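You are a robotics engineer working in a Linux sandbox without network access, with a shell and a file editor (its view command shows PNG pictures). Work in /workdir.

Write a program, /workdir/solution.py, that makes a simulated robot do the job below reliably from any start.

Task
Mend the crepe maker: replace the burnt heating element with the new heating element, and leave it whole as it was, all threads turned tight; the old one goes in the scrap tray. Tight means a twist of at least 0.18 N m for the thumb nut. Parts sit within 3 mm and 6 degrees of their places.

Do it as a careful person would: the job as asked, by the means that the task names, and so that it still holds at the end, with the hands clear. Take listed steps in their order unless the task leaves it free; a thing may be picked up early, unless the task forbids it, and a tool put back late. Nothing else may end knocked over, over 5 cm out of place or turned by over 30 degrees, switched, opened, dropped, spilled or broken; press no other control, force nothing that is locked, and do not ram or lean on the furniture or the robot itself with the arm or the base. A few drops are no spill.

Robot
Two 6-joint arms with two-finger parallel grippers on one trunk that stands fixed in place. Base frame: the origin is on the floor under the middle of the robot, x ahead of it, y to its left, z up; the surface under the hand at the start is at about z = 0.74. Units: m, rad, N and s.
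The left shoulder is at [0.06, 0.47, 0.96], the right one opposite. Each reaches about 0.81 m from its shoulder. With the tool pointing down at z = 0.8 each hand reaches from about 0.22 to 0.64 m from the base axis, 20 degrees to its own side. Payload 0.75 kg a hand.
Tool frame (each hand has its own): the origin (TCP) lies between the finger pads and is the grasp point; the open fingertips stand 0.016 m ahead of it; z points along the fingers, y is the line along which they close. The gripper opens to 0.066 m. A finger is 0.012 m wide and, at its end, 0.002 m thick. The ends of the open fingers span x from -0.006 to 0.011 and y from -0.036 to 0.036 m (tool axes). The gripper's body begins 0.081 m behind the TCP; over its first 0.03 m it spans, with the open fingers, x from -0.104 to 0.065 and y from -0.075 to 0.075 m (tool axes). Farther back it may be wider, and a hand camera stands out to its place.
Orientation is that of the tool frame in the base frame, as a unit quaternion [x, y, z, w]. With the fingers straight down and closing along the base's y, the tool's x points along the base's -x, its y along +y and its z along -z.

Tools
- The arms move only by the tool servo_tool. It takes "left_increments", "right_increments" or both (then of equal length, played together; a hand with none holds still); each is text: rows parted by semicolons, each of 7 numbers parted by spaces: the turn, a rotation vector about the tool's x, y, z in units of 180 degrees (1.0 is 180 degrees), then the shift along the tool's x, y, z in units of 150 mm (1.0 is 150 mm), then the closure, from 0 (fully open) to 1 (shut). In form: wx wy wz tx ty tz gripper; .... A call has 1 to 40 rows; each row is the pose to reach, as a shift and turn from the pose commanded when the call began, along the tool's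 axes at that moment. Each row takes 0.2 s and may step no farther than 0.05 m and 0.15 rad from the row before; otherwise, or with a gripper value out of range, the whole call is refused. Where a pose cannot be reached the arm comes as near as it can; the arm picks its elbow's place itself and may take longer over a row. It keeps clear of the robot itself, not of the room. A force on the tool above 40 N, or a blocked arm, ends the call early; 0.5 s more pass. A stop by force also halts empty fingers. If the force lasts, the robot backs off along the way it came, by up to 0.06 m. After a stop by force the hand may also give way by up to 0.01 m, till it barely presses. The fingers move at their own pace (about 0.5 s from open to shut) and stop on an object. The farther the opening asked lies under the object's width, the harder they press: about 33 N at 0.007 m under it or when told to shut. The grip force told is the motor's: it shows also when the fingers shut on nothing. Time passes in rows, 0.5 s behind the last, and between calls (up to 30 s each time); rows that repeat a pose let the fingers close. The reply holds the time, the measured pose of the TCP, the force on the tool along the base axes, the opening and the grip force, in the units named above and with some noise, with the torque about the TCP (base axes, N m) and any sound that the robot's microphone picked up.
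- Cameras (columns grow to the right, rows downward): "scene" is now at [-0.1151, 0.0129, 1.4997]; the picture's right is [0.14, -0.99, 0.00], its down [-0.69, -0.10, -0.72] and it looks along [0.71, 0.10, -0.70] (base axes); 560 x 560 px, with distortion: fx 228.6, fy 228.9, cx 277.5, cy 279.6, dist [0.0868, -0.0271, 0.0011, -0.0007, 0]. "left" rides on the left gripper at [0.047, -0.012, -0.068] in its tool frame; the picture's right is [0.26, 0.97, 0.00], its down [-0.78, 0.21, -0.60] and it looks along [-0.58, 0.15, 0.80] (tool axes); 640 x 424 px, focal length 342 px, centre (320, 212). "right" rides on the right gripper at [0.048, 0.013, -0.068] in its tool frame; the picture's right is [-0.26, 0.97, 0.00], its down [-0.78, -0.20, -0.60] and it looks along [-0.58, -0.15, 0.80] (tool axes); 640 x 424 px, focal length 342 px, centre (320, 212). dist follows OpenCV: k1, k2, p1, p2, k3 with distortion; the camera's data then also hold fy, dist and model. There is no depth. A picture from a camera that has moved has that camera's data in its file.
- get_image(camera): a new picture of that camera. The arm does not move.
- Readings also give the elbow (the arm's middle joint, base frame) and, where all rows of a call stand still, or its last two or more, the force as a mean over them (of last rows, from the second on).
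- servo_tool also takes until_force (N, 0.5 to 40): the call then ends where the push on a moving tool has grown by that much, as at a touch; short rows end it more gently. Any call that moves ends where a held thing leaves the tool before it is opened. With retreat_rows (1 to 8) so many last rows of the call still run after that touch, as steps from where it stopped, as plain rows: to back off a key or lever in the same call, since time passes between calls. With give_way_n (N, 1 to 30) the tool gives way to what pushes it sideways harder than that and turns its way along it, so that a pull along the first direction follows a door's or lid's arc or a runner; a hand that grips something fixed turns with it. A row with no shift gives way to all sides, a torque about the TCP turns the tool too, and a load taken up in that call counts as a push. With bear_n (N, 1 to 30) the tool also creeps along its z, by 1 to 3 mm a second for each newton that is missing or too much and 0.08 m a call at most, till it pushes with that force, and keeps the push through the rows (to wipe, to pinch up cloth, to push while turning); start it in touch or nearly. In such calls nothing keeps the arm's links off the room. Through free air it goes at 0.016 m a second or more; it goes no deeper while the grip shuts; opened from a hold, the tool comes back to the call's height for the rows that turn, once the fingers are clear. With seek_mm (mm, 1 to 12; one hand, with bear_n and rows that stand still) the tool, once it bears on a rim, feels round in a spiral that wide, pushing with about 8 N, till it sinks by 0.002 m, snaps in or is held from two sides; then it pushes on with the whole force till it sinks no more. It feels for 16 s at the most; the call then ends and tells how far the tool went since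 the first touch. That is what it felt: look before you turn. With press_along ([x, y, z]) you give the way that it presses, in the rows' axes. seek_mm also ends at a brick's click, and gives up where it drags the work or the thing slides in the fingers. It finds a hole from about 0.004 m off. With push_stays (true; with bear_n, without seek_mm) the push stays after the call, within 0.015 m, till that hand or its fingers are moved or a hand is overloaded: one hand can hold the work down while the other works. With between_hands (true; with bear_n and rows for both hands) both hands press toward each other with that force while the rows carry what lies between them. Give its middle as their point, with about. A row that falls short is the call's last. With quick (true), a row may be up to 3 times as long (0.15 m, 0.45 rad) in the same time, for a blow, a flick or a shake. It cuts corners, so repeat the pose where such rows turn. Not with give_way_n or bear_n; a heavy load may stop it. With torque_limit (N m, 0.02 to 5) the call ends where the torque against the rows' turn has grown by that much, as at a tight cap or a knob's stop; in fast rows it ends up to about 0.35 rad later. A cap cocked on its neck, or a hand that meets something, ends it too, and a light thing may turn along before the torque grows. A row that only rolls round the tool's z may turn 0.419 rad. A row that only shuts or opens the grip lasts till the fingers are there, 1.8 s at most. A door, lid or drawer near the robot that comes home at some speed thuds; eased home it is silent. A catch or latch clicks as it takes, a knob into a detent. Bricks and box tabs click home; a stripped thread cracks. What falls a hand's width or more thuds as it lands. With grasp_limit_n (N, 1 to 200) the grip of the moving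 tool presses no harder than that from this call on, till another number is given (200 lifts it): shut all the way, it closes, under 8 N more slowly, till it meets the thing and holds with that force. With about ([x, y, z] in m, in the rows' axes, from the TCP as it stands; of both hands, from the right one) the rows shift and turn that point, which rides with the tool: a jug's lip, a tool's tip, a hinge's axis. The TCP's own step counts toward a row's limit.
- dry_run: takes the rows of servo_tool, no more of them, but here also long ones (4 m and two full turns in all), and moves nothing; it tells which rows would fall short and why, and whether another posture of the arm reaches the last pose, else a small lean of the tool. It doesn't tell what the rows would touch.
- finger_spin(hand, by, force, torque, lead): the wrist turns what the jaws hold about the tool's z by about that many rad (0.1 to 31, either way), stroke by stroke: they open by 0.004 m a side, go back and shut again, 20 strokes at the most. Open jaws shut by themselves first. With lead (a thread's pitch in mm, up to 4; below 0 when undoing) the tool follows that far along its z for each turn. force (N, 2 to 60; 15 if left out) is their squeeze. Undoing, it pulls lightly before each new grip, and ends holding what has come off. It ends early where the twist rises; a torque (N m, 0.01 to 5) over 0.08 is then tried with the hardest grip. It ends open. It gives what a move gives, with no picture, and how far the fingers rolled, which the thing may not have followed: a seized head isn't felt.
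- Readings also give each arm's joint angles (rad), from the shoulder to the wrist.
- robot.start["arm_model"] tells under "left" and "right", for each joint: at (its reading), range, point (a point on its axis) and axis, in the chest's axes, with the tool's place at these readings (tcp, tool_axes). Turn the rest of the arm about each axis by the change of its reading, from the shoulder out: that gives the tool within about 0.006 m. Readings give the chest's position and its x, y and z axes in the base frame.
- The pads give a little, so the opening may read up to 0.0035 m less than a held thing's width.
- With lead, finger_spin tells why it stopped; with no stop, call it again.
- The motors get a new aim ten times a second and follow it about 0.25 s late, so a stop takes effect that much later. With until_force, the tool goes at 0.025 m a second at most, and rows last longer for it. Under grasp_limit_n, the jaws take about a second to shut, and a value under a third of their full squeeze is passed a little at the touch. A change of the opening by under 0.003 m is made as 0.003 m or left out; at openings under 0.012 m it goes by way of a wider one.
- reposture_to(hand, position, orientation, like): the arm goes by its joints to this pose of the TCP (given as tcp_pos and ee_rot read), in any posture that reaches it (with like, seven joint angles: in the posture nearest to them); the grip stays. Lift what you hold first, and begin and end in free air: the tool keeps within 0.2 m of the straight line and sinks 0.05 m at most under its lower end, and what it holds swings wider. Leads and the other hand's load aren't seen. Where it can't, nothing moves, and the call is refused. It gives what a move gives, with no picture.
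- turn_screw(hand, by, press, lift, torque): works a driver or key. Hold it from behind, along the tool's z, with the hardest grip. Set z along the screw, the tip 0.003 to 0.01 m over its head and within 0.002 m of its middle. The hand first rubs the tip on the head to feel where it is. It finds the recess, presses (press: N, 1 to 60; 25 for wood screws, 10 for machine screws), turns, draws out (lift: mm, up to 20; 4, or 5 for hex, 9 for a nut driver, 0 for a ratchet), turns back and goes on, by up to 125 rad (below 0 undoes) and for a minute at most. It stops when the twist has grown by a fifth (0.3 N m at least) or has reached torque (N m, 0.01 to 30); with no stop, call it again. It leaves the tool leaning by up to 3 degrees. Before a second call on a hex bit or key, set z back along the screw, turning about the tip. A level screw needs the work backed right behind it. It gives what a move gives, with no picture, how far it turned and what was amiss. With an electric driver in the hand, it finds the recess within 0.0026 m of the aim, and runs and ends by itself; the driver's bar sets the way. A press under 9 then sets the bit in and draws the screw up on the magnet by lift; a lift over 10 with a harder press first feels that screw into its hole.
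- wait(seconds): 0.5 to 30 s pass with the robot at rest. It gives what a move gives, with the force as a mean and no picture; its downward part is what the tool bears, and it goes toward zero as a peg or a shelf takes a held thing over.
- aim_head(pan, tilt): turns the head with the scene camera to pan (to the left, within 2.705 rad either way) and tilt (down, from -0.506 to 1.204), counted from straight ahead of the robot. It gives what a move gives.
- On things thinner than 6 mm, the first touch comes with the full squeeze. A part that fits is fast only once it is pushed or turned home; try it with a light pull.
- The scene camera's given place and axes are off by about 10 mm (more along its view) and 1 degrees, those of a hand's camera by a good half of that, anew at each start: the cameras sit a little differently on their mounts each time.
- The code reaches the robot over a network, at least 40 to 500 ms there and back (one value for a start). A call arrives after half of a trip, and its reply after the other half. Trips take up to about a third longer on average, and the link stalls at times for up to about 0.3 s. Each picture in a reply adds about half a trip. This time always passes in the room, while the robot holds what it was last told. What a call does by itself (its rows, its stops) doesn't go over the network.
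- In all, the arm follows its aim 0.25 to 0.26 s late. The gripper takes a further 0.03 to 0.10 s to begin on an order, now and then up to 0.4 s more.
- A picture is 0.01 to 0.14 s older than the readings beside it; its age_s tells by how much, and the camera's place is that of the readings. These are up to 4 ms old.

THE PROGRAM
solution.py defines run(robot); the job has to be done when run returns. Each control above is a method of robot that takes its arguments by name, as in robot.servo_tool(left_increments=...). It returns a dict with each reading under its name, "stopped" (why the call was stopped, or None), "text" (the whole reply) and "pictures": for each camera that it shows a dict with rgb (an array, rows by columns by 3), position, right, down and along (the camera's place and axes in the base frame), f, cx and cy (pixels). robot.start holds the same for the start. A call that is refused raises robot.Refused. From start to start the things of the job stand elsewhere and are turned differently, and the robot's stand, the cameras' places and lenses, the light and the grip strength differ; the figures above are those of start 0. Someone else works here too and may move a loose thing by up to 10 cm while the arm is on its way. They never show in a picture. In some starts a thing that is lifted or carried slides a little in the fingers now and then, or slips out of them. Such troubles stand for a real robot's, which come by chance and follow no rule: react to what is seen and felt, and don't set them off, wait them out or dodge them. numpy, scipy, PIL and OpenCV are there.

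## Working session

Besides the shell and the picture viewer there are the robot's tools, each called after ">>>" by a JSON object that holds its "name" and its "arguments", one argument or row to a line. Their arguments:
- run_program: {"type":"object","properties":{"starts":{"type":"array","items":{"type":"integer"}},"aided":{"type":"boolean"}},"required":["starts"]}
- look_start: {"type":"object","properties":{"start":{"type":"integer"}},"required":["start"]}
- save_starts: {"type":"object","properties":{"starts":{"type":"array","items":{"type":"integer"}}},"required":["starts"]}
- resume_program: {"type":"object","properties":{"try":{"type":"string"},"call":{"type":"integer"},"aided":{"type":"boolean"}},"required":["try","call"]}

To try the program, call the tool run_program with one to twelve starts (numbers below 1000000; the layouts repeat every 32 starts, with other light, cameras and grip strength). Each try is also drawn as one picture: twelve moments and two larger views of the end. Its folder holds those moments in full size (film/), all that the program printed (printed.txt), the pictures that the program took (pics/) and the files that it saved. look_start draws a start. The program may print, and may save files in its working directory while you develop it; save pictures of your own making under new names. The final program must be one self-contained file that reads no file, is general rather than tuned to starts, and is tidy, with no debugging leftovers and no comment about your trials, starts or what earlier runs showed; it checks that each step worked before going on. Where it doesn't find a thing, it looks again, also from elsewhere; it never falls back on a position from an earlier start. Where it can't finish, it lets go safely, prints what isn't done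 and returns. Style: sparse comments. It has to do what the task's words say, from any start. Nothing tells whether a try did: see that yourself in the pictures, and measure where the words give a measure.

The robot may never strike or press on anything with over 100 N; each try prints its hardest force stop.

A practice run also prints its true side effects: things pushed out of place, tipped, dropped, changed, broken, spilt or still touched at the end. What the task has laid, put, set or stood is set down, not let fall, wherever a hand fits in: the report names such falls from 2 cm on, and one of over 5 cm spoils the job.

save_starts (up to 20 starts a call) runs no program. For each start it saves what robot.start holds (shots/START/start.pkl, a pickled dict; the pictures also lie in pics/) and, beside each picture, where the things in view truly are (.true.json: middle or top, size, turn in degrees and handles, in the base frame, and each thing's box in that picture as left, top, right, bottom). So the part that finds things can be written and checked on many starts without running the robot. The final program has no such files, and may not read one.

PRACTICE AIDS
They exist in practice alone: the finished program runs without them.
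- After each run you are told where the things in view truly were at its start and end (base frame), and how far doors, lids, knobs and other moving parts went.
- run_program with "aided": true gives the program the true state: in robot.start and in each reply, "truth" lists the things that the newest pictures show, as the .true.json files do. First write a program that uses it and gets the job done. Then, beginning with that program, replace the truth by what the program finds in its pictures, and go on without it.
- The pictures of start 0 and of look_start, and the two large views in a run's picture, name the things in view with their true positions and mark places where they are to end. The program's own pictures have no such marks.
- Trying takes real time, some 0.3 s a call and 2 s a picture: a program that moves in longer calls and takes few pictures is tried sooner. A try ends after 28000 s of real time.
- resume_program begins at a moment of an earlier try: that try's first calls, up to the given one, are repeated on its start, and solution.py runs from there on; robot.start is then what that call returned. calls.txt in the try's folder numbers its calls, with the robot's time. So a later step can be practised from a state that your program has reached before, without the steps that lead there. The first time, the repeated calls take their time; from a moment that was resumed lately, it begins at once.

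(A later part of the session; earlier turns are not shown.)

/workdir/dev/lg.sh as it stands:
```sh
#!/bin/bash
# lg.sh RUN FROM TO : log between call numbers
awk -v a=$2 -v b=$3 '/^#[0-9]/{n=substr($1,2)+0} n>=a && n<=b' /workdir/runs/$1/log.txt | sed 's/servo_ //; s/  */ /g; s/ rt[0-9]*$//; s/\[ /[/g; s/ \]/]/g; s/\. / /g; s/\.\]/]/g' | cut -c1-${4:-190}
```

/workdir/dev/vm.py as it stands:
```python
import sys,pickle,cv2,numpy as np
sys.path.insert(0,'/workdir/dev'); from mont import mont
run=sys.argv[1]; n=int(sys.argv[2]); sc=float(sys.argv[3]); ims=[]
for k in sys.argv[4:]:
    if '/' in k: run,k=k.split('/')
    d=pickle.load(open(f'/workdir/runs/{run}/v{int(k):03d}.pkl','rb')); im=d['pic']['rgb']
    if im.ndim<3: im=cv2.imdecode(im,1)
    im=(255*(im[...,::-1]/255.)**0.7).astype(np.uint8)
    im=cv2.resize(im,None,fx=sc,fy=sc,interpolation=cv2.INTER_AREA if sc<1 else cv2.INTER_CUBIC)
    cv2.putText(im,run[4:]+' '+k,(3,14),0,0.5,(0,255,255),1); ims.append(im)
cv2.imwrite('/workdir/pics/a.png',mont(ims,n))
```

View /workdir/pics/a.png

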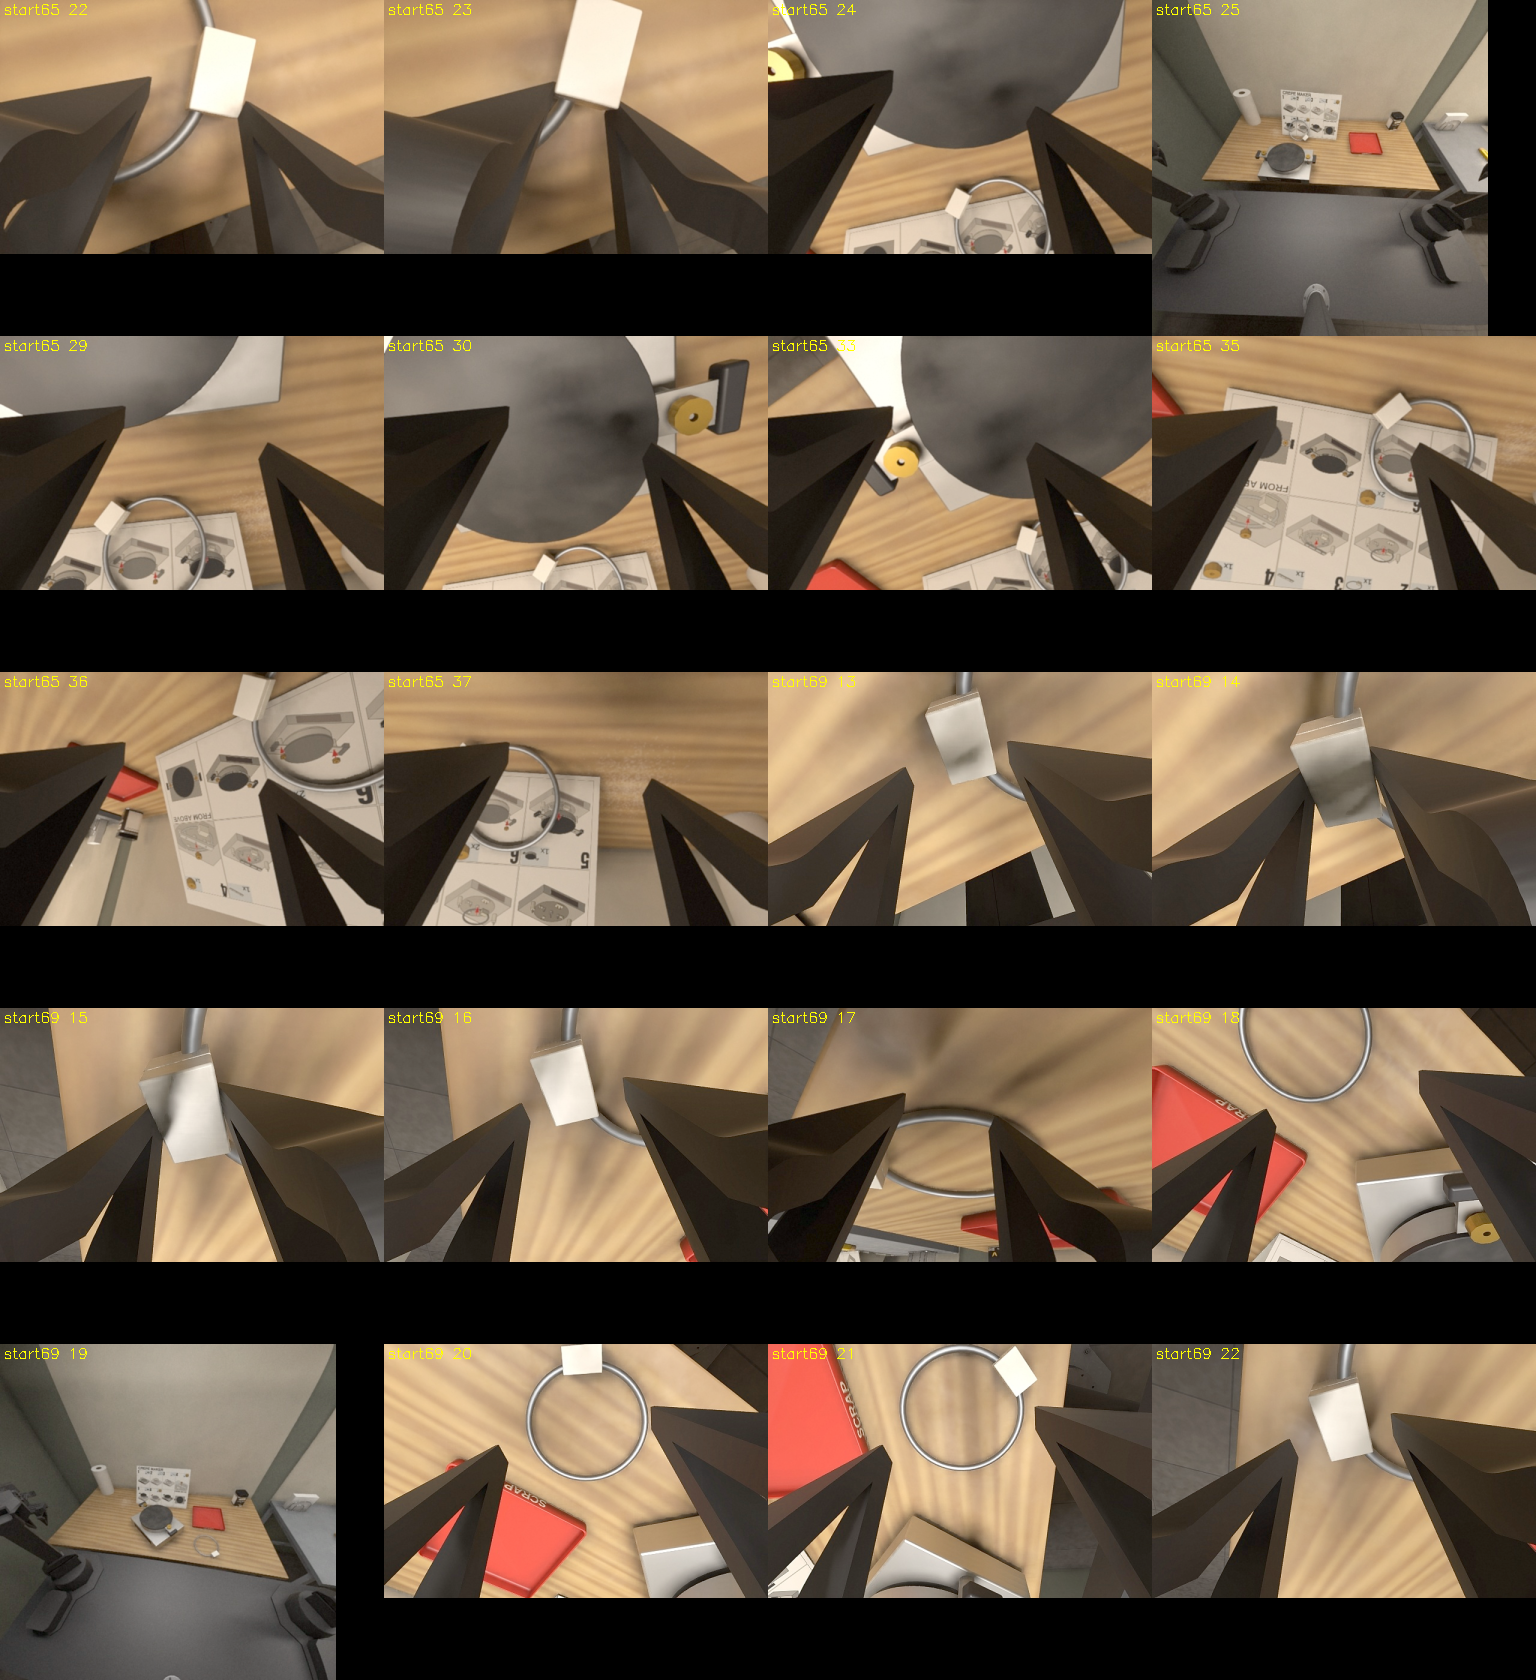

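```bash
cd /workdir/dev; ./lg.sh 016_start69 60 135 150 | grep -vE 'seek.* 0\.[0-5]|^maker' | head -150
```

```text
#60 185.9 right=1 R[302.2 -193.1 768.7] F[0.1, 0.8, 5.2] T[0.12, 0.17, -0.01] op 25.7/31
#61 187.8 right=5 R[300.5 -194.7 795] F[-0.4, -0.1, -6.6] T[-0.06, -0.02, 0.01] op 25.7/31
#62 pic 23 right
load 0.92 277 18 [-0.5 0.1 -0 -0.2 -0.4 0.4] tilt 1.4
#63 193.5 right=18 R[295.3 -67.3 784.4] F[0.8, 0.4, 0.9] T[-0.1, 0.11, 0.02] op 25.5/31
#64 pic 24 right
load 0.79 227 18 [-2.5 0.9 -3.4 1.5 -4.8 1.7] tilt 4.9
#65 196.7 right=5 R[296.4 -70.6 774.6] F[3.0, 5.7, -0.4] T[-0.23, -0.06, -0.04] op 25.5/31
#66 198.1 right=1 R[295.3 -72.6 772.1] F[2.8, 5.0, -2.7] T[-0.04, -0.02, -0.06] op 43.5/0
#67 199.8 right=4 R[298.1 -77 806.9] F[3.4, 6.7, -4.0] T[0.06, -0.03, -0.11] op 43.5/0
#68 pic 25 right
spot new element 0.94 399 [1.1 0.5 -0.2 -0.3 -0.8 -0.3]
#69 209.8 right=40 R[204.9 -699.5 983.4] F[3.4, -4.0, -0.4] T[-0.07, 0.03, -0.06] op 43.5/0
#70 218.9 left=40 L[298.6 -55.3 886.9] F[0.7, -1.4, 3.0] T[0.07, 0.04, 0.07] op 44.0/0
#71 221.0 left=6 L[300.3 -50.5 785.3] F[0.9, -2.3, 3.0] T[0.12, 0.0, 0.09] op 44.0/0
#72 pic 26 left
spot new element 0.83 449 [2.9 2.6 1.2 -0.4 0.4 0.4]
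#73 223.9 left=4 L[302.8 -64 768] F[-4.4, 11.1, 3.7] T[0.08, -0.05, -0.09] op 44.0/0
#74 225.1 left=1 L[299.6 -66.6 768.1] F[-3.7, 8.5, 1.9] T[0.03, -0.01, -0.07] op 44.0/0
#75 226.3 left=1 L[296.7 -69.1 769.3] F[-4.8, 10.0, 2.5] T[0.1, -0.01, 0.04] op 44.0/0
#76 227.7 left=1 L[296.6 -69.5 769.6] F[-4.7, 11.3, 2.1] T[-0.09, -0.01, 0.11] op 25.7/31
#77 229.3 left=3 L[296.4 -65.7 788.1] F[1.3, -0.5, -5.7] T[-0.09, 0.02, -0.06] op 25.7/31
#78 pic 27 left
load 0.87 297 18 [-0.8 -2 0.6 -0 0.2 -0.2] tilt 1.4
#79 238.0 left=34 L[534.6 429.5 797.2] F[-9.8, 2.5, 22.3] T[-0.7, -0.62, -0.02] op 28.5/31
#80 pic 28 left
load 0.34 126 18 [6 0.7 7 3.1 -4 -0.7] tilt 9.0
load 0.50 181 60 [-2.1 1.5 22 12.5 -1.7 3.9] tilt 16.7
#81 241.6 left=6 L[534.8 429 780.1] F[-3.7, 0.1, 32.9] T[-0.86, -0.67, -0.04] op 36.7/31
#82 243.1 left=1 L[525.4 432 759.2] F[0.1, -0.4, 15.3] T[-0.37, -0.27, -0.04] op 54.8/0
#83 244.8 left=4 L[520.1 435.1 769.1] F[-0.3, 0.4, -5.1] T[-0.03, -0.1, 0.03] op 55.0/0
#84 pic 29 left
spot new element 0.28 149 [-1.3 -4.2 -2 -6.1 1 -1.6]
#85 250.2 left=17 L[562.8 357 933.2] F[-13.8, 4.5, -2.2] T[-0.07, -0.04, -0.08] op 66.0/0
#86 pic 30 left
#87 260.3 left=23 L[200.9 698.8 982.6] F[3.9, 4.1, 1.7] T[-0.05, 0.08, 0.05] op 66.0/0
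#88 pic 31 scene
table: maker 0.91 259 [16.5 6.2 -8.5 -0.3 -0.5 -0.1]
table [0.24 -0.535] [1.095 0.855] []
#89 263.9 left=8 L[277.6 768.6 930.5] F[-4.7, -5.1, -1.0] T[-0.03, -0.03, -0.08] op 66.0/0
#90 pic 32 left
#91 271.0 left=8 L[200.5 701.1 990.6] F[4.0, 3.9, 1.4] T[-0.07, 0.01, 0.12] op 66.0/0
#92 276.9 right=24 R[536.2 -321.2 924.7] F[-8.8, -4.4, -0.8] T[0.09, -0.02, 0.1] op 66.0/0
#93 pic 33 right
seek new element 0.71 271 shown 0.94 gap 38.1 [773 -360 812] tilt 28
seek new element 0.66 282 shown 1.00 gap 59.0 [740 -329 834] tilt 29
seek new element 0.66 277 shown 1.00 gap 71.0 [703 -261 848] tilt 31
#94 283.3 right=11 R[509.5 -111.6 928.9] F[-8.4, -7.7, -0.6] T[-0.09, 0.04, -0.08] op 66.0/0
#95 pic 34 right
seek new element 0.70 312 shown 1.00 gap 97.3 [728 71 869] tilt 27
seek new element 0.67 341 shown 1.00 gap 93.6 [702 60 881] tilt 26
seek new element 0.72 255 shown 0.94 gap 44.8 [739 -71 821] tilt 31
seek new element 0.67 230 shown 1.00 gap 16.6 [788 -50 793] tilt 31
seek new element 0.69 219 shown 1.00 gap 70.3 [769 62 845] tilt 24
seek new element 0.70 204 shown 1.00 gap -1.1 [819 -30 775] tilt 30
#96 289.7 right=10 R[681.8 -98.4 929.4] F[-8.8, -5.6, 1.3] T[-0.1, 0.06, 0.04] op 66.0/0
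#97 pic 35 right
#98 294.1 right=2 R[679.2 -96.8 927] F[9.6, 5.7, -0.4] T[0.05, -0.06, -0.04] op 66.0/0
#99 pic 36 right
#100 305.9 right=39 R[201 -698.7 982.1] F[3.0, -5.0, 1.5] T[-0.05, -0.1, -0.07] op 66.0/0
#101 311.2 left=21 L[574.9 419.1 925.6] F[-15.0, 2.0, -2.4] T[-0.03, -0.06, -0.09] op 66.0/0
#102 pic 37 left
#103 318.6 left=10 L[503.8 422.8 928.7] F[11.0, -0.4, 0.4] T[-0.04, 0.1, -0.09] op 66.0/0
#104 pic 38 left
#105 325.9 left=8 L[495.7 301.3 934.3] F[-7.8, 3.6, -0.1] T[0.07, 0.01, 0.06] op 66.0/0
#106 pic 39 left
#107 331.8 left=4 L[548 310 930.1] F[-10.4, 3.0, -1.7] T[0.04, 0.04, 0.06] op 66.0/0
#108 pic 40 left
#109 338.5 left=8 L[579.9 441.2 932.7] F[-15.0, 1.8, -1.7] T[0.03, -0.1, -0.12] op 66.0/0
#110 pic 41 left
seek new element 0.75 252 shown 0.99 gap 4.9 [770 511 794] tilt 43
#111 346.8 left=16 L[653.6 427.6 925.9] F[9.7, -3.1, -1.8] T[0.02, 0.05, -0.04] op 66.0/0
#112 pic 42 left
seek new element 0.62 292 shown 0.93 gap 49.3 [750 492 825] tilt 30
#113 355.4 left=23 L[676.3 591 933] F[2.6, 1.3, 2.3] T[-0.01, 0.18, 0.05] op 66.0/0
#114 pic 43 left
seek new element 0.67 353 shown 1.00 gap 12.9 [743 476 802] tilt 43
seek new element 0.70 273 shown 1.00 gap 7.6 [814 486 794] tilt 40
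#115 362.2 left=12 L[554.5 542.9 926.3] F[12.1, 1.7, -0.1] T[-0.06, -0.03, -0.08] op 66.0/0
#116 pic 44 left
seek new element 0.68 306 shown 1.00 gap 0.7 [717 590 791] tilt 44
#117 369.2 left=9 L[646.7 517.2 934.1] F[-9.2, 0.2, 0.6] T[-0.03, 0.14, -0.03] op 66.0/0
#118 pic 45 left
seek new element 0.66 286 shown 1.00 gap 16.8 [763 563 808] tilt 44
seek new element 0.64 273 shown 1.00 gap 23.4 [757 571 815] tilt 44
#119 376.1 left=13 L[632.2 642 927.7] F[-11.5, -5.6, -1.5] T[0.02, 0.05, 0.09] op 66.0/0
#120 pic 46 left
seek new element 0.61 347 shown 1.00 gap 42.5 [717 605 841] tilt 44
seek new element 0.60 314 shown 0.98 gap 35.3 [730 606 833] tilt 43
#121 383.6 left=15 L[446.8 510.5 930.6] F[8.3, 0.3, -0.8] T[-0.07, 0.05, -0.06] op 66.0/0
#122 pic 47 left
seek new element 0.65 367 shown 0.99 gap 63.9 [557 550 856] tilt 46
seek new element 0.71 271 shown 0.90 gap 38.3 [595 598 828] tilt 43
seek new element 0.62 330 shown 1.00 gap 46.8 [599 560 837] tilt 45
#123 390.9 left=8 L[362.4 362.2 934] F[6.7, -1.5, 0.0] T[-0.01, 0.07, -0.07] op 66.0/0
#124 pic 48 left
#125 397.9 left=9 L[433.5 215.5 929.5] F[-7.5, 6.5, -1.0] T[-0.06, -0.06, 0.04] op 66.0/0
#126 pic 49 left
seek new element 0.63 328 shown 0.95 gap 2.7 [584 89 838] tilt 43
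#127 405.5 left=13 L[472.4 40.2 945.2] F[-6.0, 11.9, -0.7] T[0.08, 0.05, -0.01] op 66.0/0
#128 pic 50 left
seek new element 0.76 468 shown 0.99 gap -3.5 [566 67 836] tilt 39
found new element [563.7 66.6 832.6 -20.2 35.2 -55.6]
#129 415.3 left=24 L[529.7 58.4 910.9] F[18.1, -10.1, -0.3] T[0.1, 0.06, 0.03] op 36.0/0
#130 pic 51 left
spot new element 0.30 134 [-15.4 -16.6 -13.6 -9.1 -7.2 6.2]
** !! lay the new element ready: the new element is not where it was (call 130)
#131 418.0 left=2 right=2 L[529.5 59.1 920.6] F[-13.7, 8.4, -0.9] T[-0.09, -0.07, -0.03] op 36.0/0 R[197.3 -696.4 982.7] F[1.5, 0.4, 0.5] T[0.0, 0.03,
#132 423.1 left=21 L[485.9 104 932.9] F[10.6, -8.5, 0.1] T[-0.01, 0.13, 0.07] op 66.0/0
#133 pic 52 left
seek new element 0.75 215 shown 0.76 gap 4.0 [609 111 813] tilt 41
#134 430.4 left=11 L[497.7 56.7 937] F[-3.2, 6.4, 0.7] T[0.06, 0.12, -0.03] op 66.0/0
#135 pic 53 left
seek new element 0.75 448 shown 1.00 gap 6.6 [607 77 809] tilt 41
```

```bash
cd /workdir/dev; python3 vm.py 016_start69 4 0.6 27 28 29 30 37 38 39 40 41 48 50 51; grep -h '^parks' ../runs/016_*/log.txt; ./lg.sh 016_start69 1 24 150 | grep -vE '^#'
```

```text
parks {'plate': [415.0, -230.0, -90.0], 'new element': [400.0, 460.0, 180.0], 'burnt element': [565.0, 475.0, 0.0], 'clamp bar': [460.0, 595.0, 0.0], 'left thumb nut': [550.0, 490.0, -90.0], 'right thumb nut': [595.0, 610.0, -90.0], 'inner thumb nut': [415.0, 445.0, -90.0]}
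parks {'plate': [430.0, -215.0, -82.0], 'new element': [445.0, 490.0, 90.0], 'burnt element': [565.0, 610.0, -90.0], 'clamp bar': [595.0, 430.0, -90.0], 'left thumb nut': [430.0, 490.0, -90.0], 'right thumb nut': [370.0, 595.0, -90.0], 'inner thumb nut': [580.0, 595.0, -90.0]}
parks {'plate': [355.0, -260.0, -82.0], 'new element': [580.0, 385.0, -135.0], 'burnt element': [400.0, 445.0, -90.0], 'clamp bar': [610.0, 505.0, -45.0], 'left thumb nut': [415.0, 430.0, -90.0], 'right thumb nut': [490.0, 535.0, -90.0], 'inner thumb nut': [580.0, 370.0, -90.0]}
parks {'plate': [415.0, -230.0, -82.0], 'new element': [490.0, 460.0, 90.0], 'burnt element': [610.0, 580.0, -90.0], 'clamp bar': [370.0, 505.0, -90.0], 'left thumb nut': [475.0, 475.0, -90.0], 'right thumb nut': [610.0, 385.0, -90.0], 'inner thumb nut': [445.0, 580.0, -90.0]}
['stopped', 'text', 'taken', 'truth', 'pictures']
mount 1.00 [-6.8 -4.2 3.4 0.1 0.2 0.4]
mount 1.00 [-6.8 -4.1 3.4 0.1 0.3 0.5]
mount 0.98 [5 0.9 -3.7 0.1 0.4 0]
mount 1.00 [5 0.9 -3.7 0.1 0.4 0]
scene maker 0.92 263 [450 174.5 732.6 -1 -0.1 -130.4]
table: maker 0.92 261 [-0.1 0 -7.5 -0.2 -0.8 -0]
maker 0.96 852 84 [-3.3 -5.8 -0 0 0 -0.2] [-0 0 -0 0 0 0]
maker 0.98 700 84 [1.8 2.4 -0 0 0 -1] [-0 -0 0 -0.1 0.1 0]
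maker 0.99 642 12 [-2.4 -0.1 0 0 -0 -0.1] [0.2 -0 0.2 -0 -0.2 -0]
table: maker 0.93 266 [1.1 5.8 -5.1 -0.3 -0.6 1.2]
table [0.235 -0.55] [1.095 0.835] [array([335., -265., 740., 0., 0., 150]), array([590., -175., 740., 0., 0., 0])]
STATE 1 call 19 rt 129
parks {'plate': [355.0, -260.0, -82.0], 'new element': [580.0, 385.0, -135.0], 'burnt element': [400.0, 445.0, -90.0], 'clamp bar': [610.0, 505.0, -45
maker 0.97 848 84 [-19.8 -1.9 0 0 -0 2.3] [0 0.1 0 0.1 -0.1 -0]
maker 0.93 956 84 [2.8 -1.5 0.2 0 -0 -1] [0.5 0.2 0.3 0.2 -0.2 0]
STATE 2 call 24 rt 199
```

View /workdir/pics/a.png

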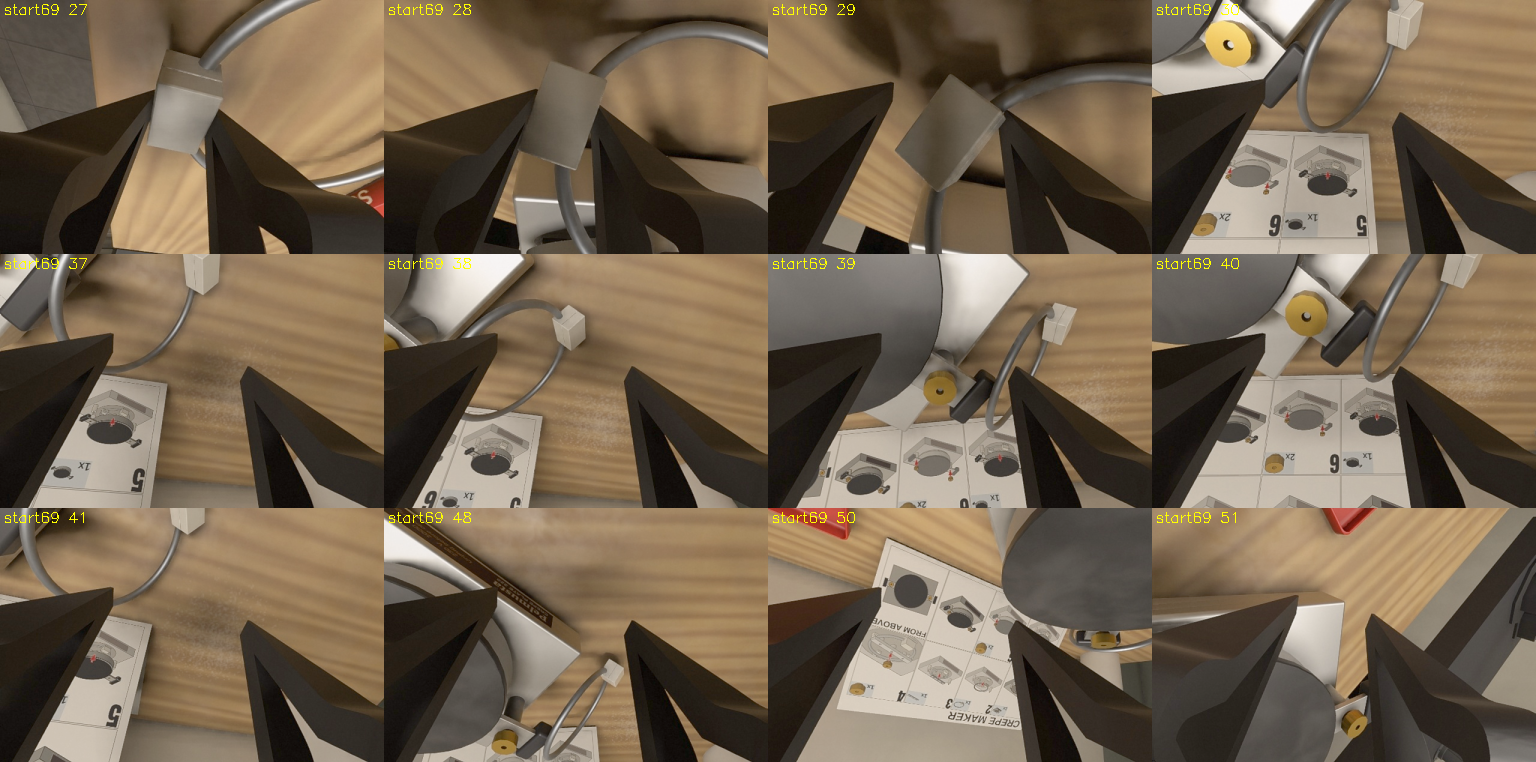

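```bash
cd /workdir/dev; ./lg.sh 016_start65 30 56 150 | grep -vE 'seek.* 0\.[0-5]|^maker' | head -60; for x in "015_start32 54 61" "015_start39 120 127" "015_start44 73 80" "016_start68 40 49" "015_start35 547 553"; do echo == $x; ./lg.sh $x 190 | grep -vE '^maker'; done
```

```text
#30 47.1 left=5 L[397.4 115.7 891.3] F[6.8, -4.1, -1.5] T[0.03, 0.07, -0.05] op 55.9/0
#31 51.0 left=17 L[376.2 165.3 1030.2] F[-6.6, 6.8, -3.8] T[-0.1, -0.05, -0.05] op 65.9/0
#32 pic 10 left
slide [403.7 218.6 739.9 -0 -0 -92] [430 235 740 -0 -0 -97]
#33 58.9 left=27 L[201.5 696.1 981.8] F[3.2, 4.2, 1.0] T[-0.08, -0.02, 0.04] op 65.9/0
#34 pic 11 scene
table: maker 0.90 291 [-11.3 14 8 0.4 0.8 0.4]
table [0.295 -0.67] [1.095 0.71] []
parks {'plate': [415.0, -230.0, -90.0], 'new element': [400.0, 460.0, 180.0], 'burnt element': [565.0, 475.0, 0.0], 'clamp bar': [460.0, 595.0, 0.0], 
#35 67.8 right=37 R[317.4 -4.2 986.1] F[-3.4, -7.3, -1.4] T[-0.09, 0.1, 0.01] op 65.9/0
#36 pic 12 right
#37 71.6 right=8 R[385.2 33.2 934.2] F[-7.4, -9.0, -1.1] T[0.0, -0.02, -0.07] op 65.9/0
#38 pic 13 right
STATE 2 call 38 rt 321
#39 76.3 right=12 R[393.7 -213 934.3] F[7.1, 5.0, -1.3] T[0.08, 0.0, 0.05] op 65.9/0
#40 pic 14 right
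seek new element 0.87 537 shown 0.96 gap -0.7 [422 -219 742] tilt 2
#41 83.2 right=8 R[408.8 -246.6 929.3] F[6.3, 5.4, -0.7] T[-0.02, 0.08, -0.1] op 65.9/0
#42 pic 15 right
found new element [421.1 -219 739.8 0 0 -3.4]
#43 91.3 right=17 R[418.7 -293.2 803.5] F[1.2, -0.3, 2.7] T[-0.05, 0.08, 0.05] op 44.0/0
#44 pic 16 right
spot new element 0.83 368 [1.3 -2.6 -1.2 0.5 0.4 -0.7]
#45 93.2 right=4 R[419 -296.9 765.7] F[-0.9, 0.2, 2.7] T[0.03, 0.09, -0.02] op 44.0/0
#46 94.2 right=1 R[419.7 -296.8 765.6] F[-3.3, -1.8, 4.5] T[0.39, -0.19, 0.21] op 25.9/29
#47 95.4 right=3 R[420 -298 792.3] F[-1.0, 0.3, -6.1] T[-0.03, -0.07, 0.0] op 25.9/29
#48 pic 17 right
load 0.85 287 18 [0.7 -0.6 -1 -0.4 0.9 -0.7] tilt 1.3
#49 100.3 right=20 R[384.8 -87.8 798] F[1.4, 3.2, 10.0] T[0.92, -0.35, 0.06] op 33.2/29
#50 pic 18 right
load 0.25 106 18 [-1.2 2.2 -2.4 0.2 -3.7 2.8] tilt 5.7
load 0.27 128 60 [7.9 0.4 -2.7 2 0.3 -4] tilt 4.8
#51 102.8 right=6 R[379.9 -107.1 766.5] F[2.2, 3.1, 11.2] T[-0.12, 0.11, 0.09] op 25.9/29
#52 103.8 right=1 R[377.3 -113.1 757.7] F[0.4, 0.7, 1.9] T[-0.07, 0.07, -0.01] op 43.7/0
#53 105.1 right=4 R[372.1 -119.4 779] F[4.3, 4.8, -4.4] T[0.08, -0.08, -0.03] op 43.7/1
#54 pic 19 right
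spot new element 0.44 99 [0.6 -6 -8 -2.9 -3 -0.9]
#55 109.5 right=17 R[383.6 -64.8 939.2] F[-8.0, -11.5, -2.1] T[0.07, -0.03, -0.1] op 65.9/0
#56 pic 20 right
seek new element 0.92 501 shown 0.89 gap -1.3 [407 -43 742] tilt 2
== 015_start32 54 61
#54 pic 18 right
spot new element 0.96 208 [1.1 -0.6 -0.3 0 -0.4 -1.2]
#55 100.2 right=4 R[352.1 -169 764.6] F[0.3, 1.2, 1.6] T[-0.11, 0.03, 0.01] op 43.7/0
#56 101.1 right=1 R[350.6 -170.8 764.1] F[-0.3, 0.6, 1.0] T[0.15, -0.1, -0.01] op 43.7/0
#57 101.9 right=1 R[350.3 -171.4 764.4] F[-1.0, 0.6, -2.5] T[0.09, 0.02, 0.0] op 43.7/0
#58 102.9 right=1 R[350.6 -171.6 764.4] F[-1.0, -1.0, -0.6] T[0.1, 0.02, 0.05] op 25.7/32
#59 104.1 right=3 R[349.4 -172.9 787.7] F[6.4, 4.2, -5.5] T[0.1, -0.11, -0.04] op 25.7/33
#60 pic 19 right
load 0.88 114 18 [0.4 -1.9 -0.1 -0.3 0.1 0.2] tilt 1.1
#61 106.5 right=30 R[349 -174.5 915.2] F[-1.8, -1.1, 0.8] T[0.08, 0.01, 0.05] op 0.0/25 stopped in row 5 (right hand): the held thing left the tool; the commanded pose is now the measured on
** !! lay the new element ready: the new element has slipped out of the fingers (call 61)
== 015_start39 120 127
#120 220.6 left=40 L[398.3 -59 910.9] F[-1.9, 1.6, 0.8] T[0.03, 0.09, 0.03] op 43.9/0
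#121 222.3 left=5 L[397.5 -55 778.5] F[1.0, -0.8, 2.5] T[0.06, 0.05, 0.02] op 43.9/0
#122 pic 33 left
spot new element 0.87 246 [-2.2 -1 0.4 0.2 0.7 0.7]
#123 224.1 left=2 L[401.4 -63.2 767.2] F[-6.5, 10.2, 2.7] T[0.08, 0.05, -0.01] op 43.9/0
#124 225.7 left=1 L[401.2 -64.4 767] F[-2.7, 4.3, 3.3] T[0.17, 0.12, -0.09] op 25.8/33
#125 227.0 left=3 L[399 -60.4 783.3] F[3.7, -2.6, -5.5] T[-0.07, 0.01, -0.04] op 25.8/33
#126 pic 34 left
load 0.95 172 18 [1 -0.2 0.2 0.1 0.3 -0.7] tilt 1.5
#127 233.6 left=40 L[547.7 249 929.4] F[5.1, -1.7, 1.3] T[-0.01, 0.11, -0.04] op 0.0/25 stopped in row 24 (left hand): the held thing left the tool; the commanded pose is now the measured on
** !! lay the new element ready: the new element has slipped out of the fingers (call 127)
== 015_start44 73 80
#73 159.6 left=40 L[439.5 -17.2 927.3] F[-8.3, 10.2, -1.7] T[0.09, 0.04, -0.04] op 43.3/0
#74 162.2 left=10 L[322.4 -121.1 781] F[0.4, -1.5, 2.2] T[0.1, 0.06, -0.02] op 43.3/0
#75 pic 25 left
spot new element 0.87 220 [-0.8 -0.7 0.6 -0.4 -0.1 -0.4]
#76 163.8 left=2 L[321.9 -126.1 767.5] F[0.1, -2.2, 2.8] T[0.09, 0.04, 0.07] op 43.3/0
#77 164.8 left=1 L[322 -126.6 767.5] F[1.0, -2.1, 5.6] T[0.22, 0.27, -0.01] op 25.6/33
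#78 166.0 left=3 L[320.3 -122.4 782.2] F[4.4, -13.9, -5.9] T[-0.11, 0.03, 0.04] op 25.6/33
#79 pic 26 left
load 0.72 124 18 [-0.2 1.3 0.4 0.5 -0.8 0.8] tilt 1.0
#80 168.5 left=38 L[319.7 -122.7 914.4] F[1.7, -3.7, 0.1] T[0.08, 0.08, -0.05] op 0.0/26 stopped in row 5 (left hand): the held thing left the tool; the commanded pose is now the measured on
** !! lay the new element ready: the new element has slipped out of the fingers (call 80)
== 016_start68 40 49
#40 99.0 right=7 R[370.8 -257.9 930.1] F[1.8, 0.3, 2.8] T[0.01, 0.06, -0.1] op 65.9/0
#41 pic 15 right
seek new element 0.96 585 shown 0.97 gap -0.7 [379 -237 743] tilt 0
found new element [379.5 -237.3 739.2 -0 -0 -165.2]
#42 107.2 right=15 R[346.4 -168.6 800] F[0.8, 0.2, 2.9] T[-0.1, 0.05, -0.02] op 44.1/0
#43 pic 16 right
spot new element 0.92 496 [0.7 -0.8 0 -0.7 0.1 0.5]
#44 110.7 right=5 R[358.2 -167.3 767.1] F[-2.5, -4.1, 3.1] T[0.07, -0.01, 0.05] op 44.1/0
#45 112.0 right=1 R[355 -164.2 766.6] F[-1.4, -2.4, 1.8] T[-0.06, 0.0, -0.1] op 44.1/0
#46 113.8 right=1 R[354.5 -163.5 766.4] F[-2.3, -2.3, 1.8] T[-0.14, -0.25, -0.15] op 25.7/33
#47 115.3 right=3 R[352.7 -163.7 794.7] F[1.4, 2.8, -6.5] T[0.13, -0.01, -0.03] op 25.7/33
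#48 pic 17 right
load 0.86 288 18 [0.2 -2.5 -0.7 -0.3 0 0.1] tilt 0.6
#49 118.8 right=21 R[351 -166.1 910.2] F[0.2, 0.9, 1.2] T[-0.09, 0.07, -0.01] op 0.0/25 stopped in row 5 (right hand): the held thing left the tool; the commanded pose is now the measured on
** !! lay the new element ready: the new element has slipped out of the fingers (call 49)
== 015_start35 547 553
#547 pic 191 left
spot burnt element 0.96 167 [1 -0.4 -0.5 -0.6 -0.6 -0.8]
#548 1086.9 left=3 L[404.2 593.9 768.9] F[1.7, -0.7, 2.9] T[-0.06, 0.06, 0.08] op 43.6/0
#549 1087.8 left=1 L[404.5 592.6 767] F[1.4, 2.0, 1.4] T[-0.02, 0.09, 0.04] op 43.6/0
#550 1089.0 left=1 L[404.4 592.6 766.9] F[-0.3, 0.4, 3.2] T[0.12, -0.04, 0.08] op 25.7/33
#551 1090.4 left=3 L[402.3 590.3 793.4] F[-0.4, -0.3, -5.5] T[0.02, -0.12, 0.02] op 25.7/33
#552 pic 192 left
load 0.91 133 18 [-0.3 -0.4 0.1 0.2 -0.5 0.1] tilt 0.6
#553 1100.2 left=38 L[293.9 -63.1 781] F[-0.9, 0.1, 1.8] T[0.01, -0.03, -0.02] op 0.0/26 stopped in row 38 (left hand): the held thing left the tool; the commanded pose is now the measured o
** !! lay the burnt element in the scrap tray: the burnt element has slipped out of the fingers (call 553)
```

```bash
cd /workdir/dev; f() { ./lg.sh $1 $2 $3 165 | grep -vE 'seek.* 0\.[0-5]|^maker' | sed 's/ T\[[^]]*\]//g'; }; f 016_start70 92 130; echo ......; f 016_start68 304 322; echo .....;  f 016_start70 572 580
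```

```text
#92 257.5 left=31 L[475.9 351.3 880.2] F[-2.6, 0.8, -1.5] op 39.9/0
#93 pic 33 left
spot left thumb nut 0.94 150 [-0.3 0.5 -0.3 -0.1 0.3 -0]
risen 4.5
#94 262.9 left=16 L[476.3 351.1 881.4] F[0.7, -0.2, 0.0] op 26.2/33
#95 264.0 left=1 L[475.9 351.4 886.6] F[1.7, 0.5, -5.2] op 26.2/33
** lift 6 [1.7, 0.5, -5.2]
#96 266.0 left=5 L[473.9 351.1 914.4] F[0.7, 0.3, -4.6] op 26.2/33
#97 pic 34 left
load 0.96 107 18 [-0.7 0.3 0 1 -0.1 0] tilt 1.2
** !! take the left thumb nut off: there is no place within reach for the left thumb nut (call 97)
#98 268.5 left=2 right=2 L[474.6 351.1 915.1] F[-0.4, -0.2, -2.5] op 26.2/33 R[199 -698.8 981.1] F[1.2, -1.0, 0.1] op 43.7
** !! FUMBLE left thumb nut left 15
#99 274.4 left=21 L[613.3 385.9 831.5] F[1.7, -0.8, 1.9] op 0.0/23 heard: thud
#100 278.2 left=14 L[549.7 384.7 920.5] F[11.0, -2.3, -0.9] op 65.7/0
#101 pic 35 left
seek left thumb nut 0.99 72 shown 1.00 gap 10.1 [592 395 764] tilt 90
#102 286.7 left=13 L[581.1 386.4 845.8] F[-0.7, 0.7, 2.8] op 65.7/0
#103 pic 36 left
seek left thumb nut 1.00 104 shown 1.00 gap 4.2 [594 396 758] tilt 89
found left thumb nut [604.7 389.6 757.8 -108.6 21.5 106]
#104 294.4 left=21 L[603.2 412 802.8] F[2.1, -0.3, 2.0] op 41.8/0
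#105 pic 37 left
spot left thumb nut 0.89 135 [1 1.4 -0.6 0.5 0 -2]
#106 297.7 left=5 L[594.1 393.2 770.5] F[-1.0, -0.8, 1.9] op 41.8/0
#107 298.9 left=1 L[594 396.1 768.7] F[-4.2, -0.4, 1.8] op 41.8/0
#108 300.0 left=1 L[594.2 396.6 768.4] F[-4.7, 0.7, 2.4] op 41.8/0
#109 301.4 left=1 L[594.1 396.8 768.4] F[-4.8, 0.4, 2.7] op 27.0/33
#110 303.0 left=3 L[592.8 396.8 790.6] F[0.6, 0.2, -5.1] op 27.0/33
#111 pic 38 left
load 0.73 98 18 [0.7 1.8 -0.1 0.2 0.3 0] tilt 89.1
#112 311.3 left=31 L[619.5 553.4 787.1] F[-1.0, 0.6, 2.4] op 27.0/33
#113 pic 39 left
load 0.79 107 18 [-0.2 0.1 -0.1 0.5 -0.1 0] tilt 89.6
#114 314.1 left=4 L[622.5 547.7 768.5] F[-9.1, -1.4, 3.5] op 27.0/33
#115 315.6 left=1 L[623.2 547.8 768.5] F[-4.7, -0.7, 1.7] op 44.8/0
#116 317.3 left=4 L[614 547.9 796.7] F[9.1, 1.9, -4.0] op 44.8/0
#117 321.7 left=16 L[569.1 527.5 930.7] F[3.2, 0.3, -2.9] op 65.7/0
#118 pic 40 left
#119 329.2 left=12 L[610.5 520.6 832.1] F[1.4, 0.7, 2.9] op 65.7/0
#120 pic 41 left
seek left thumb nut 0.93 107 shown 1.00 gap 4.2 [624 546 758] tilt 89
found left thumb nut [630.4 556.7 757.9 88.8 57.2 -94.9]
#121 337.6 left=26 L[612.5 521.9 796.6] F[1.2, -0.7, 3.5] op 41.8/0
#122 pic 42 left
spot left thumb nut 0.99 141 [1.1 0.9 -2.6 -0.4 0.7 4.3]
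#123 340.8 left=6 L[620.2 540.4 766.3] F[0.5, -0.4, 2.8] op 41.8/0
#124 342.1 left=1 L[620 540.6 765.8] F[-0.7, -0.7, 4.3] op 26.2/33
#125 343.7 left=3 L[617.5 540.5 788.2] F[7.6, -0.4, -5.6] op 26.2/33
#126 pic 43 left
load 0.88 106 18 [1.4 -0.5 -0.9 -0.3 1.7 -0] tilt 91.1
#127 351.7 left=30 L[620.3 556.8 789.6] F[-5.7, -0.7, 3.6] op 26.2/33
#128 pic 44 left
load 0.88 106 18 [0.3 -0.5 -0.1 0.1 0.1 -0] tilt 15.8
#129 354.5 left=4 L[618.9 549.7 768.8] F[-5.9, -0.9, 4.2] op 26.2/33
#130 355.9 left=1 L[618.7 549.8 767.9] F[-7.1, -1.9, 3.1] op 44.5/0
......
#304 778.8 left=2 L[434.1 224.7 872.4] F[-0.7, -0.1, -5.1] op 19.5/33
#305 pic 102 left
load 0.93 114 18 [-0.6 -0.1 1.5 -0.7 0.1 0.1] tilt 2.1
** !! FUMBLE clamp bar left 7
#306 783.3 left=13 L[583.3 399.8 933.3] F[-7.4, 1.5, 0.1] op 0.0/26 heard: thud
** !! take the clamp bar off: the clamp bar has slipped out of the fingers (call 306)
#307 784.8 left=2 right=2 L[583.5 399.7 933.4] F[-6.2, 0.9, -0.2] op 0.0/26 R[196 -696 988.4] F[-1.1, 1.2, -0.6] op 65.9/0
#308 787.5 left=9 L[553.3 394.8 932.1] F[-7.4, 1.8, -1.9] op 65.9/0
#309 pic 103 left
#310 795.8 left=7 L[518.5 294.1 969.1] F[12.1, -3.2, 2.3] op 65.9/0
#311 pic 104 left
seek clamp bar 0.94 213 shown 0.94 gap -2.1 [534 320 805] tilt 2
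found clamp bar [534.2 320.2 799.7 -0 -0 -90]
#312 802.2 left=15 L[536.8 318.3 858.4] F[0.8, -0.9, 2.6] op 35.9/0
#313 pic 105 left
spot clamp bar 0.97 255 [0.9 0 0.9 -1.1 0.2 -0.2]
#314 805.2 left=4 L[534 316.9 819.8] F[1.1, -0.4, 2.3] op 35.9/0
#315 806.5 left=1 L[533.5 315.9 819.2] F[-0.1, 0.5, 4.5] op 19.5/33
#316 808.0 left=3 L[532 316.3 842.8] F[0.5, -0.4, -5.1] op 19.5/33
#317 pic 106 left
load 0.87 109 18 [-1.8 -0.3 3.6 5.2 1.5 0.7] tilt 4.7
** !! take the clamp bar off: there is no place within reach for the clamp bar (call 317)
#318 810.2 left=2 right=2 L[532.9 316.1 844.4] F[1.0, -1.3, -2.0] op 19.5/34 R[196.6 -696.5 988.1] F[-1.2, 2.0, -0.4] op 65.
#319 811.7 left=3 L[533.1 315.7 874.1] F[1.2, -1.0, -4.6] op 19.5/33
#320 pic 107 left
load 0.92 117 18 [2.1 -0.3 -3.9 0.2 -2.2 -0.6] tilt 4.8
#321 816.9 left=16 L[600.3 427.8 778.2] F[1.1, -0.2, 1.8] op 19.5/33
#322 pic 108 left
load 0.96 121 18 [0.8 0 -0 0 0.7 0.1] tilt 0.6
.....
#572 pic 200 left
load 0.97 110 18 [-0.5 -0.1 0.1 0.3 0.5 -0] tilt 1.0
** !! FUMBLE right thumb nut left 17
#573 1308.1 left=23 L[407.4 98.7 918.1] F[3.5, -1.9, 1.7] op 0.0/26
** !! screw the right thumb nut tight: the right thumb nut has slipped out of the fingers (call 573)
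#574 1309.5 left=2 right=2 L[407.3 98.8 917.9] F[2.3, -2.0, 1.5] op 0.0/26 R[196.6 -697.6 977.1] F[-0.6, -0.7, 1.0] op 65.7
#575 1311.1 left=3 L[405.7 100.4 939.6] F[0.5, -0.5, -3.5] op 0.0/26
** !! screw the right thumb nut tight: row 1 steps farther than a row can; nothing moved (call 575)
#576 1312.9 left=2 right=2 L[405 101.6 940] F[-4.9, 5.6, -0.2] op 65.7/0 R[198.3 -697.5 976.9] F[-1.0, 1.3, -1.1] op 65.
#577 1315.3 left=7 L[376.2 112.8 933.8] F[-0.4, 1.4, 1.4] op 65.7/0
#578 pic 201 left
seek right thumb nut 1.00 13 shown 0.85 gap -1.4 [401 29 753] tilt 47
seek right thumb nut 0.89 8 shown 0.77 gap 27.1 [395 42 781] tilt 0
seek right thumb nut 1.00 6 shown 0.92 gap 7.4 [399 48 812] tilt 89
#579 1321.8 left=5 L[438.4 170.4 930.8] F[-8.0, 6.6, -0.8] op 65.7/0
#580 pic 202 left
seek right thumb nut 0.94 103 shown 0.96 gap 1.9 [461 135 868] tilt 0
```

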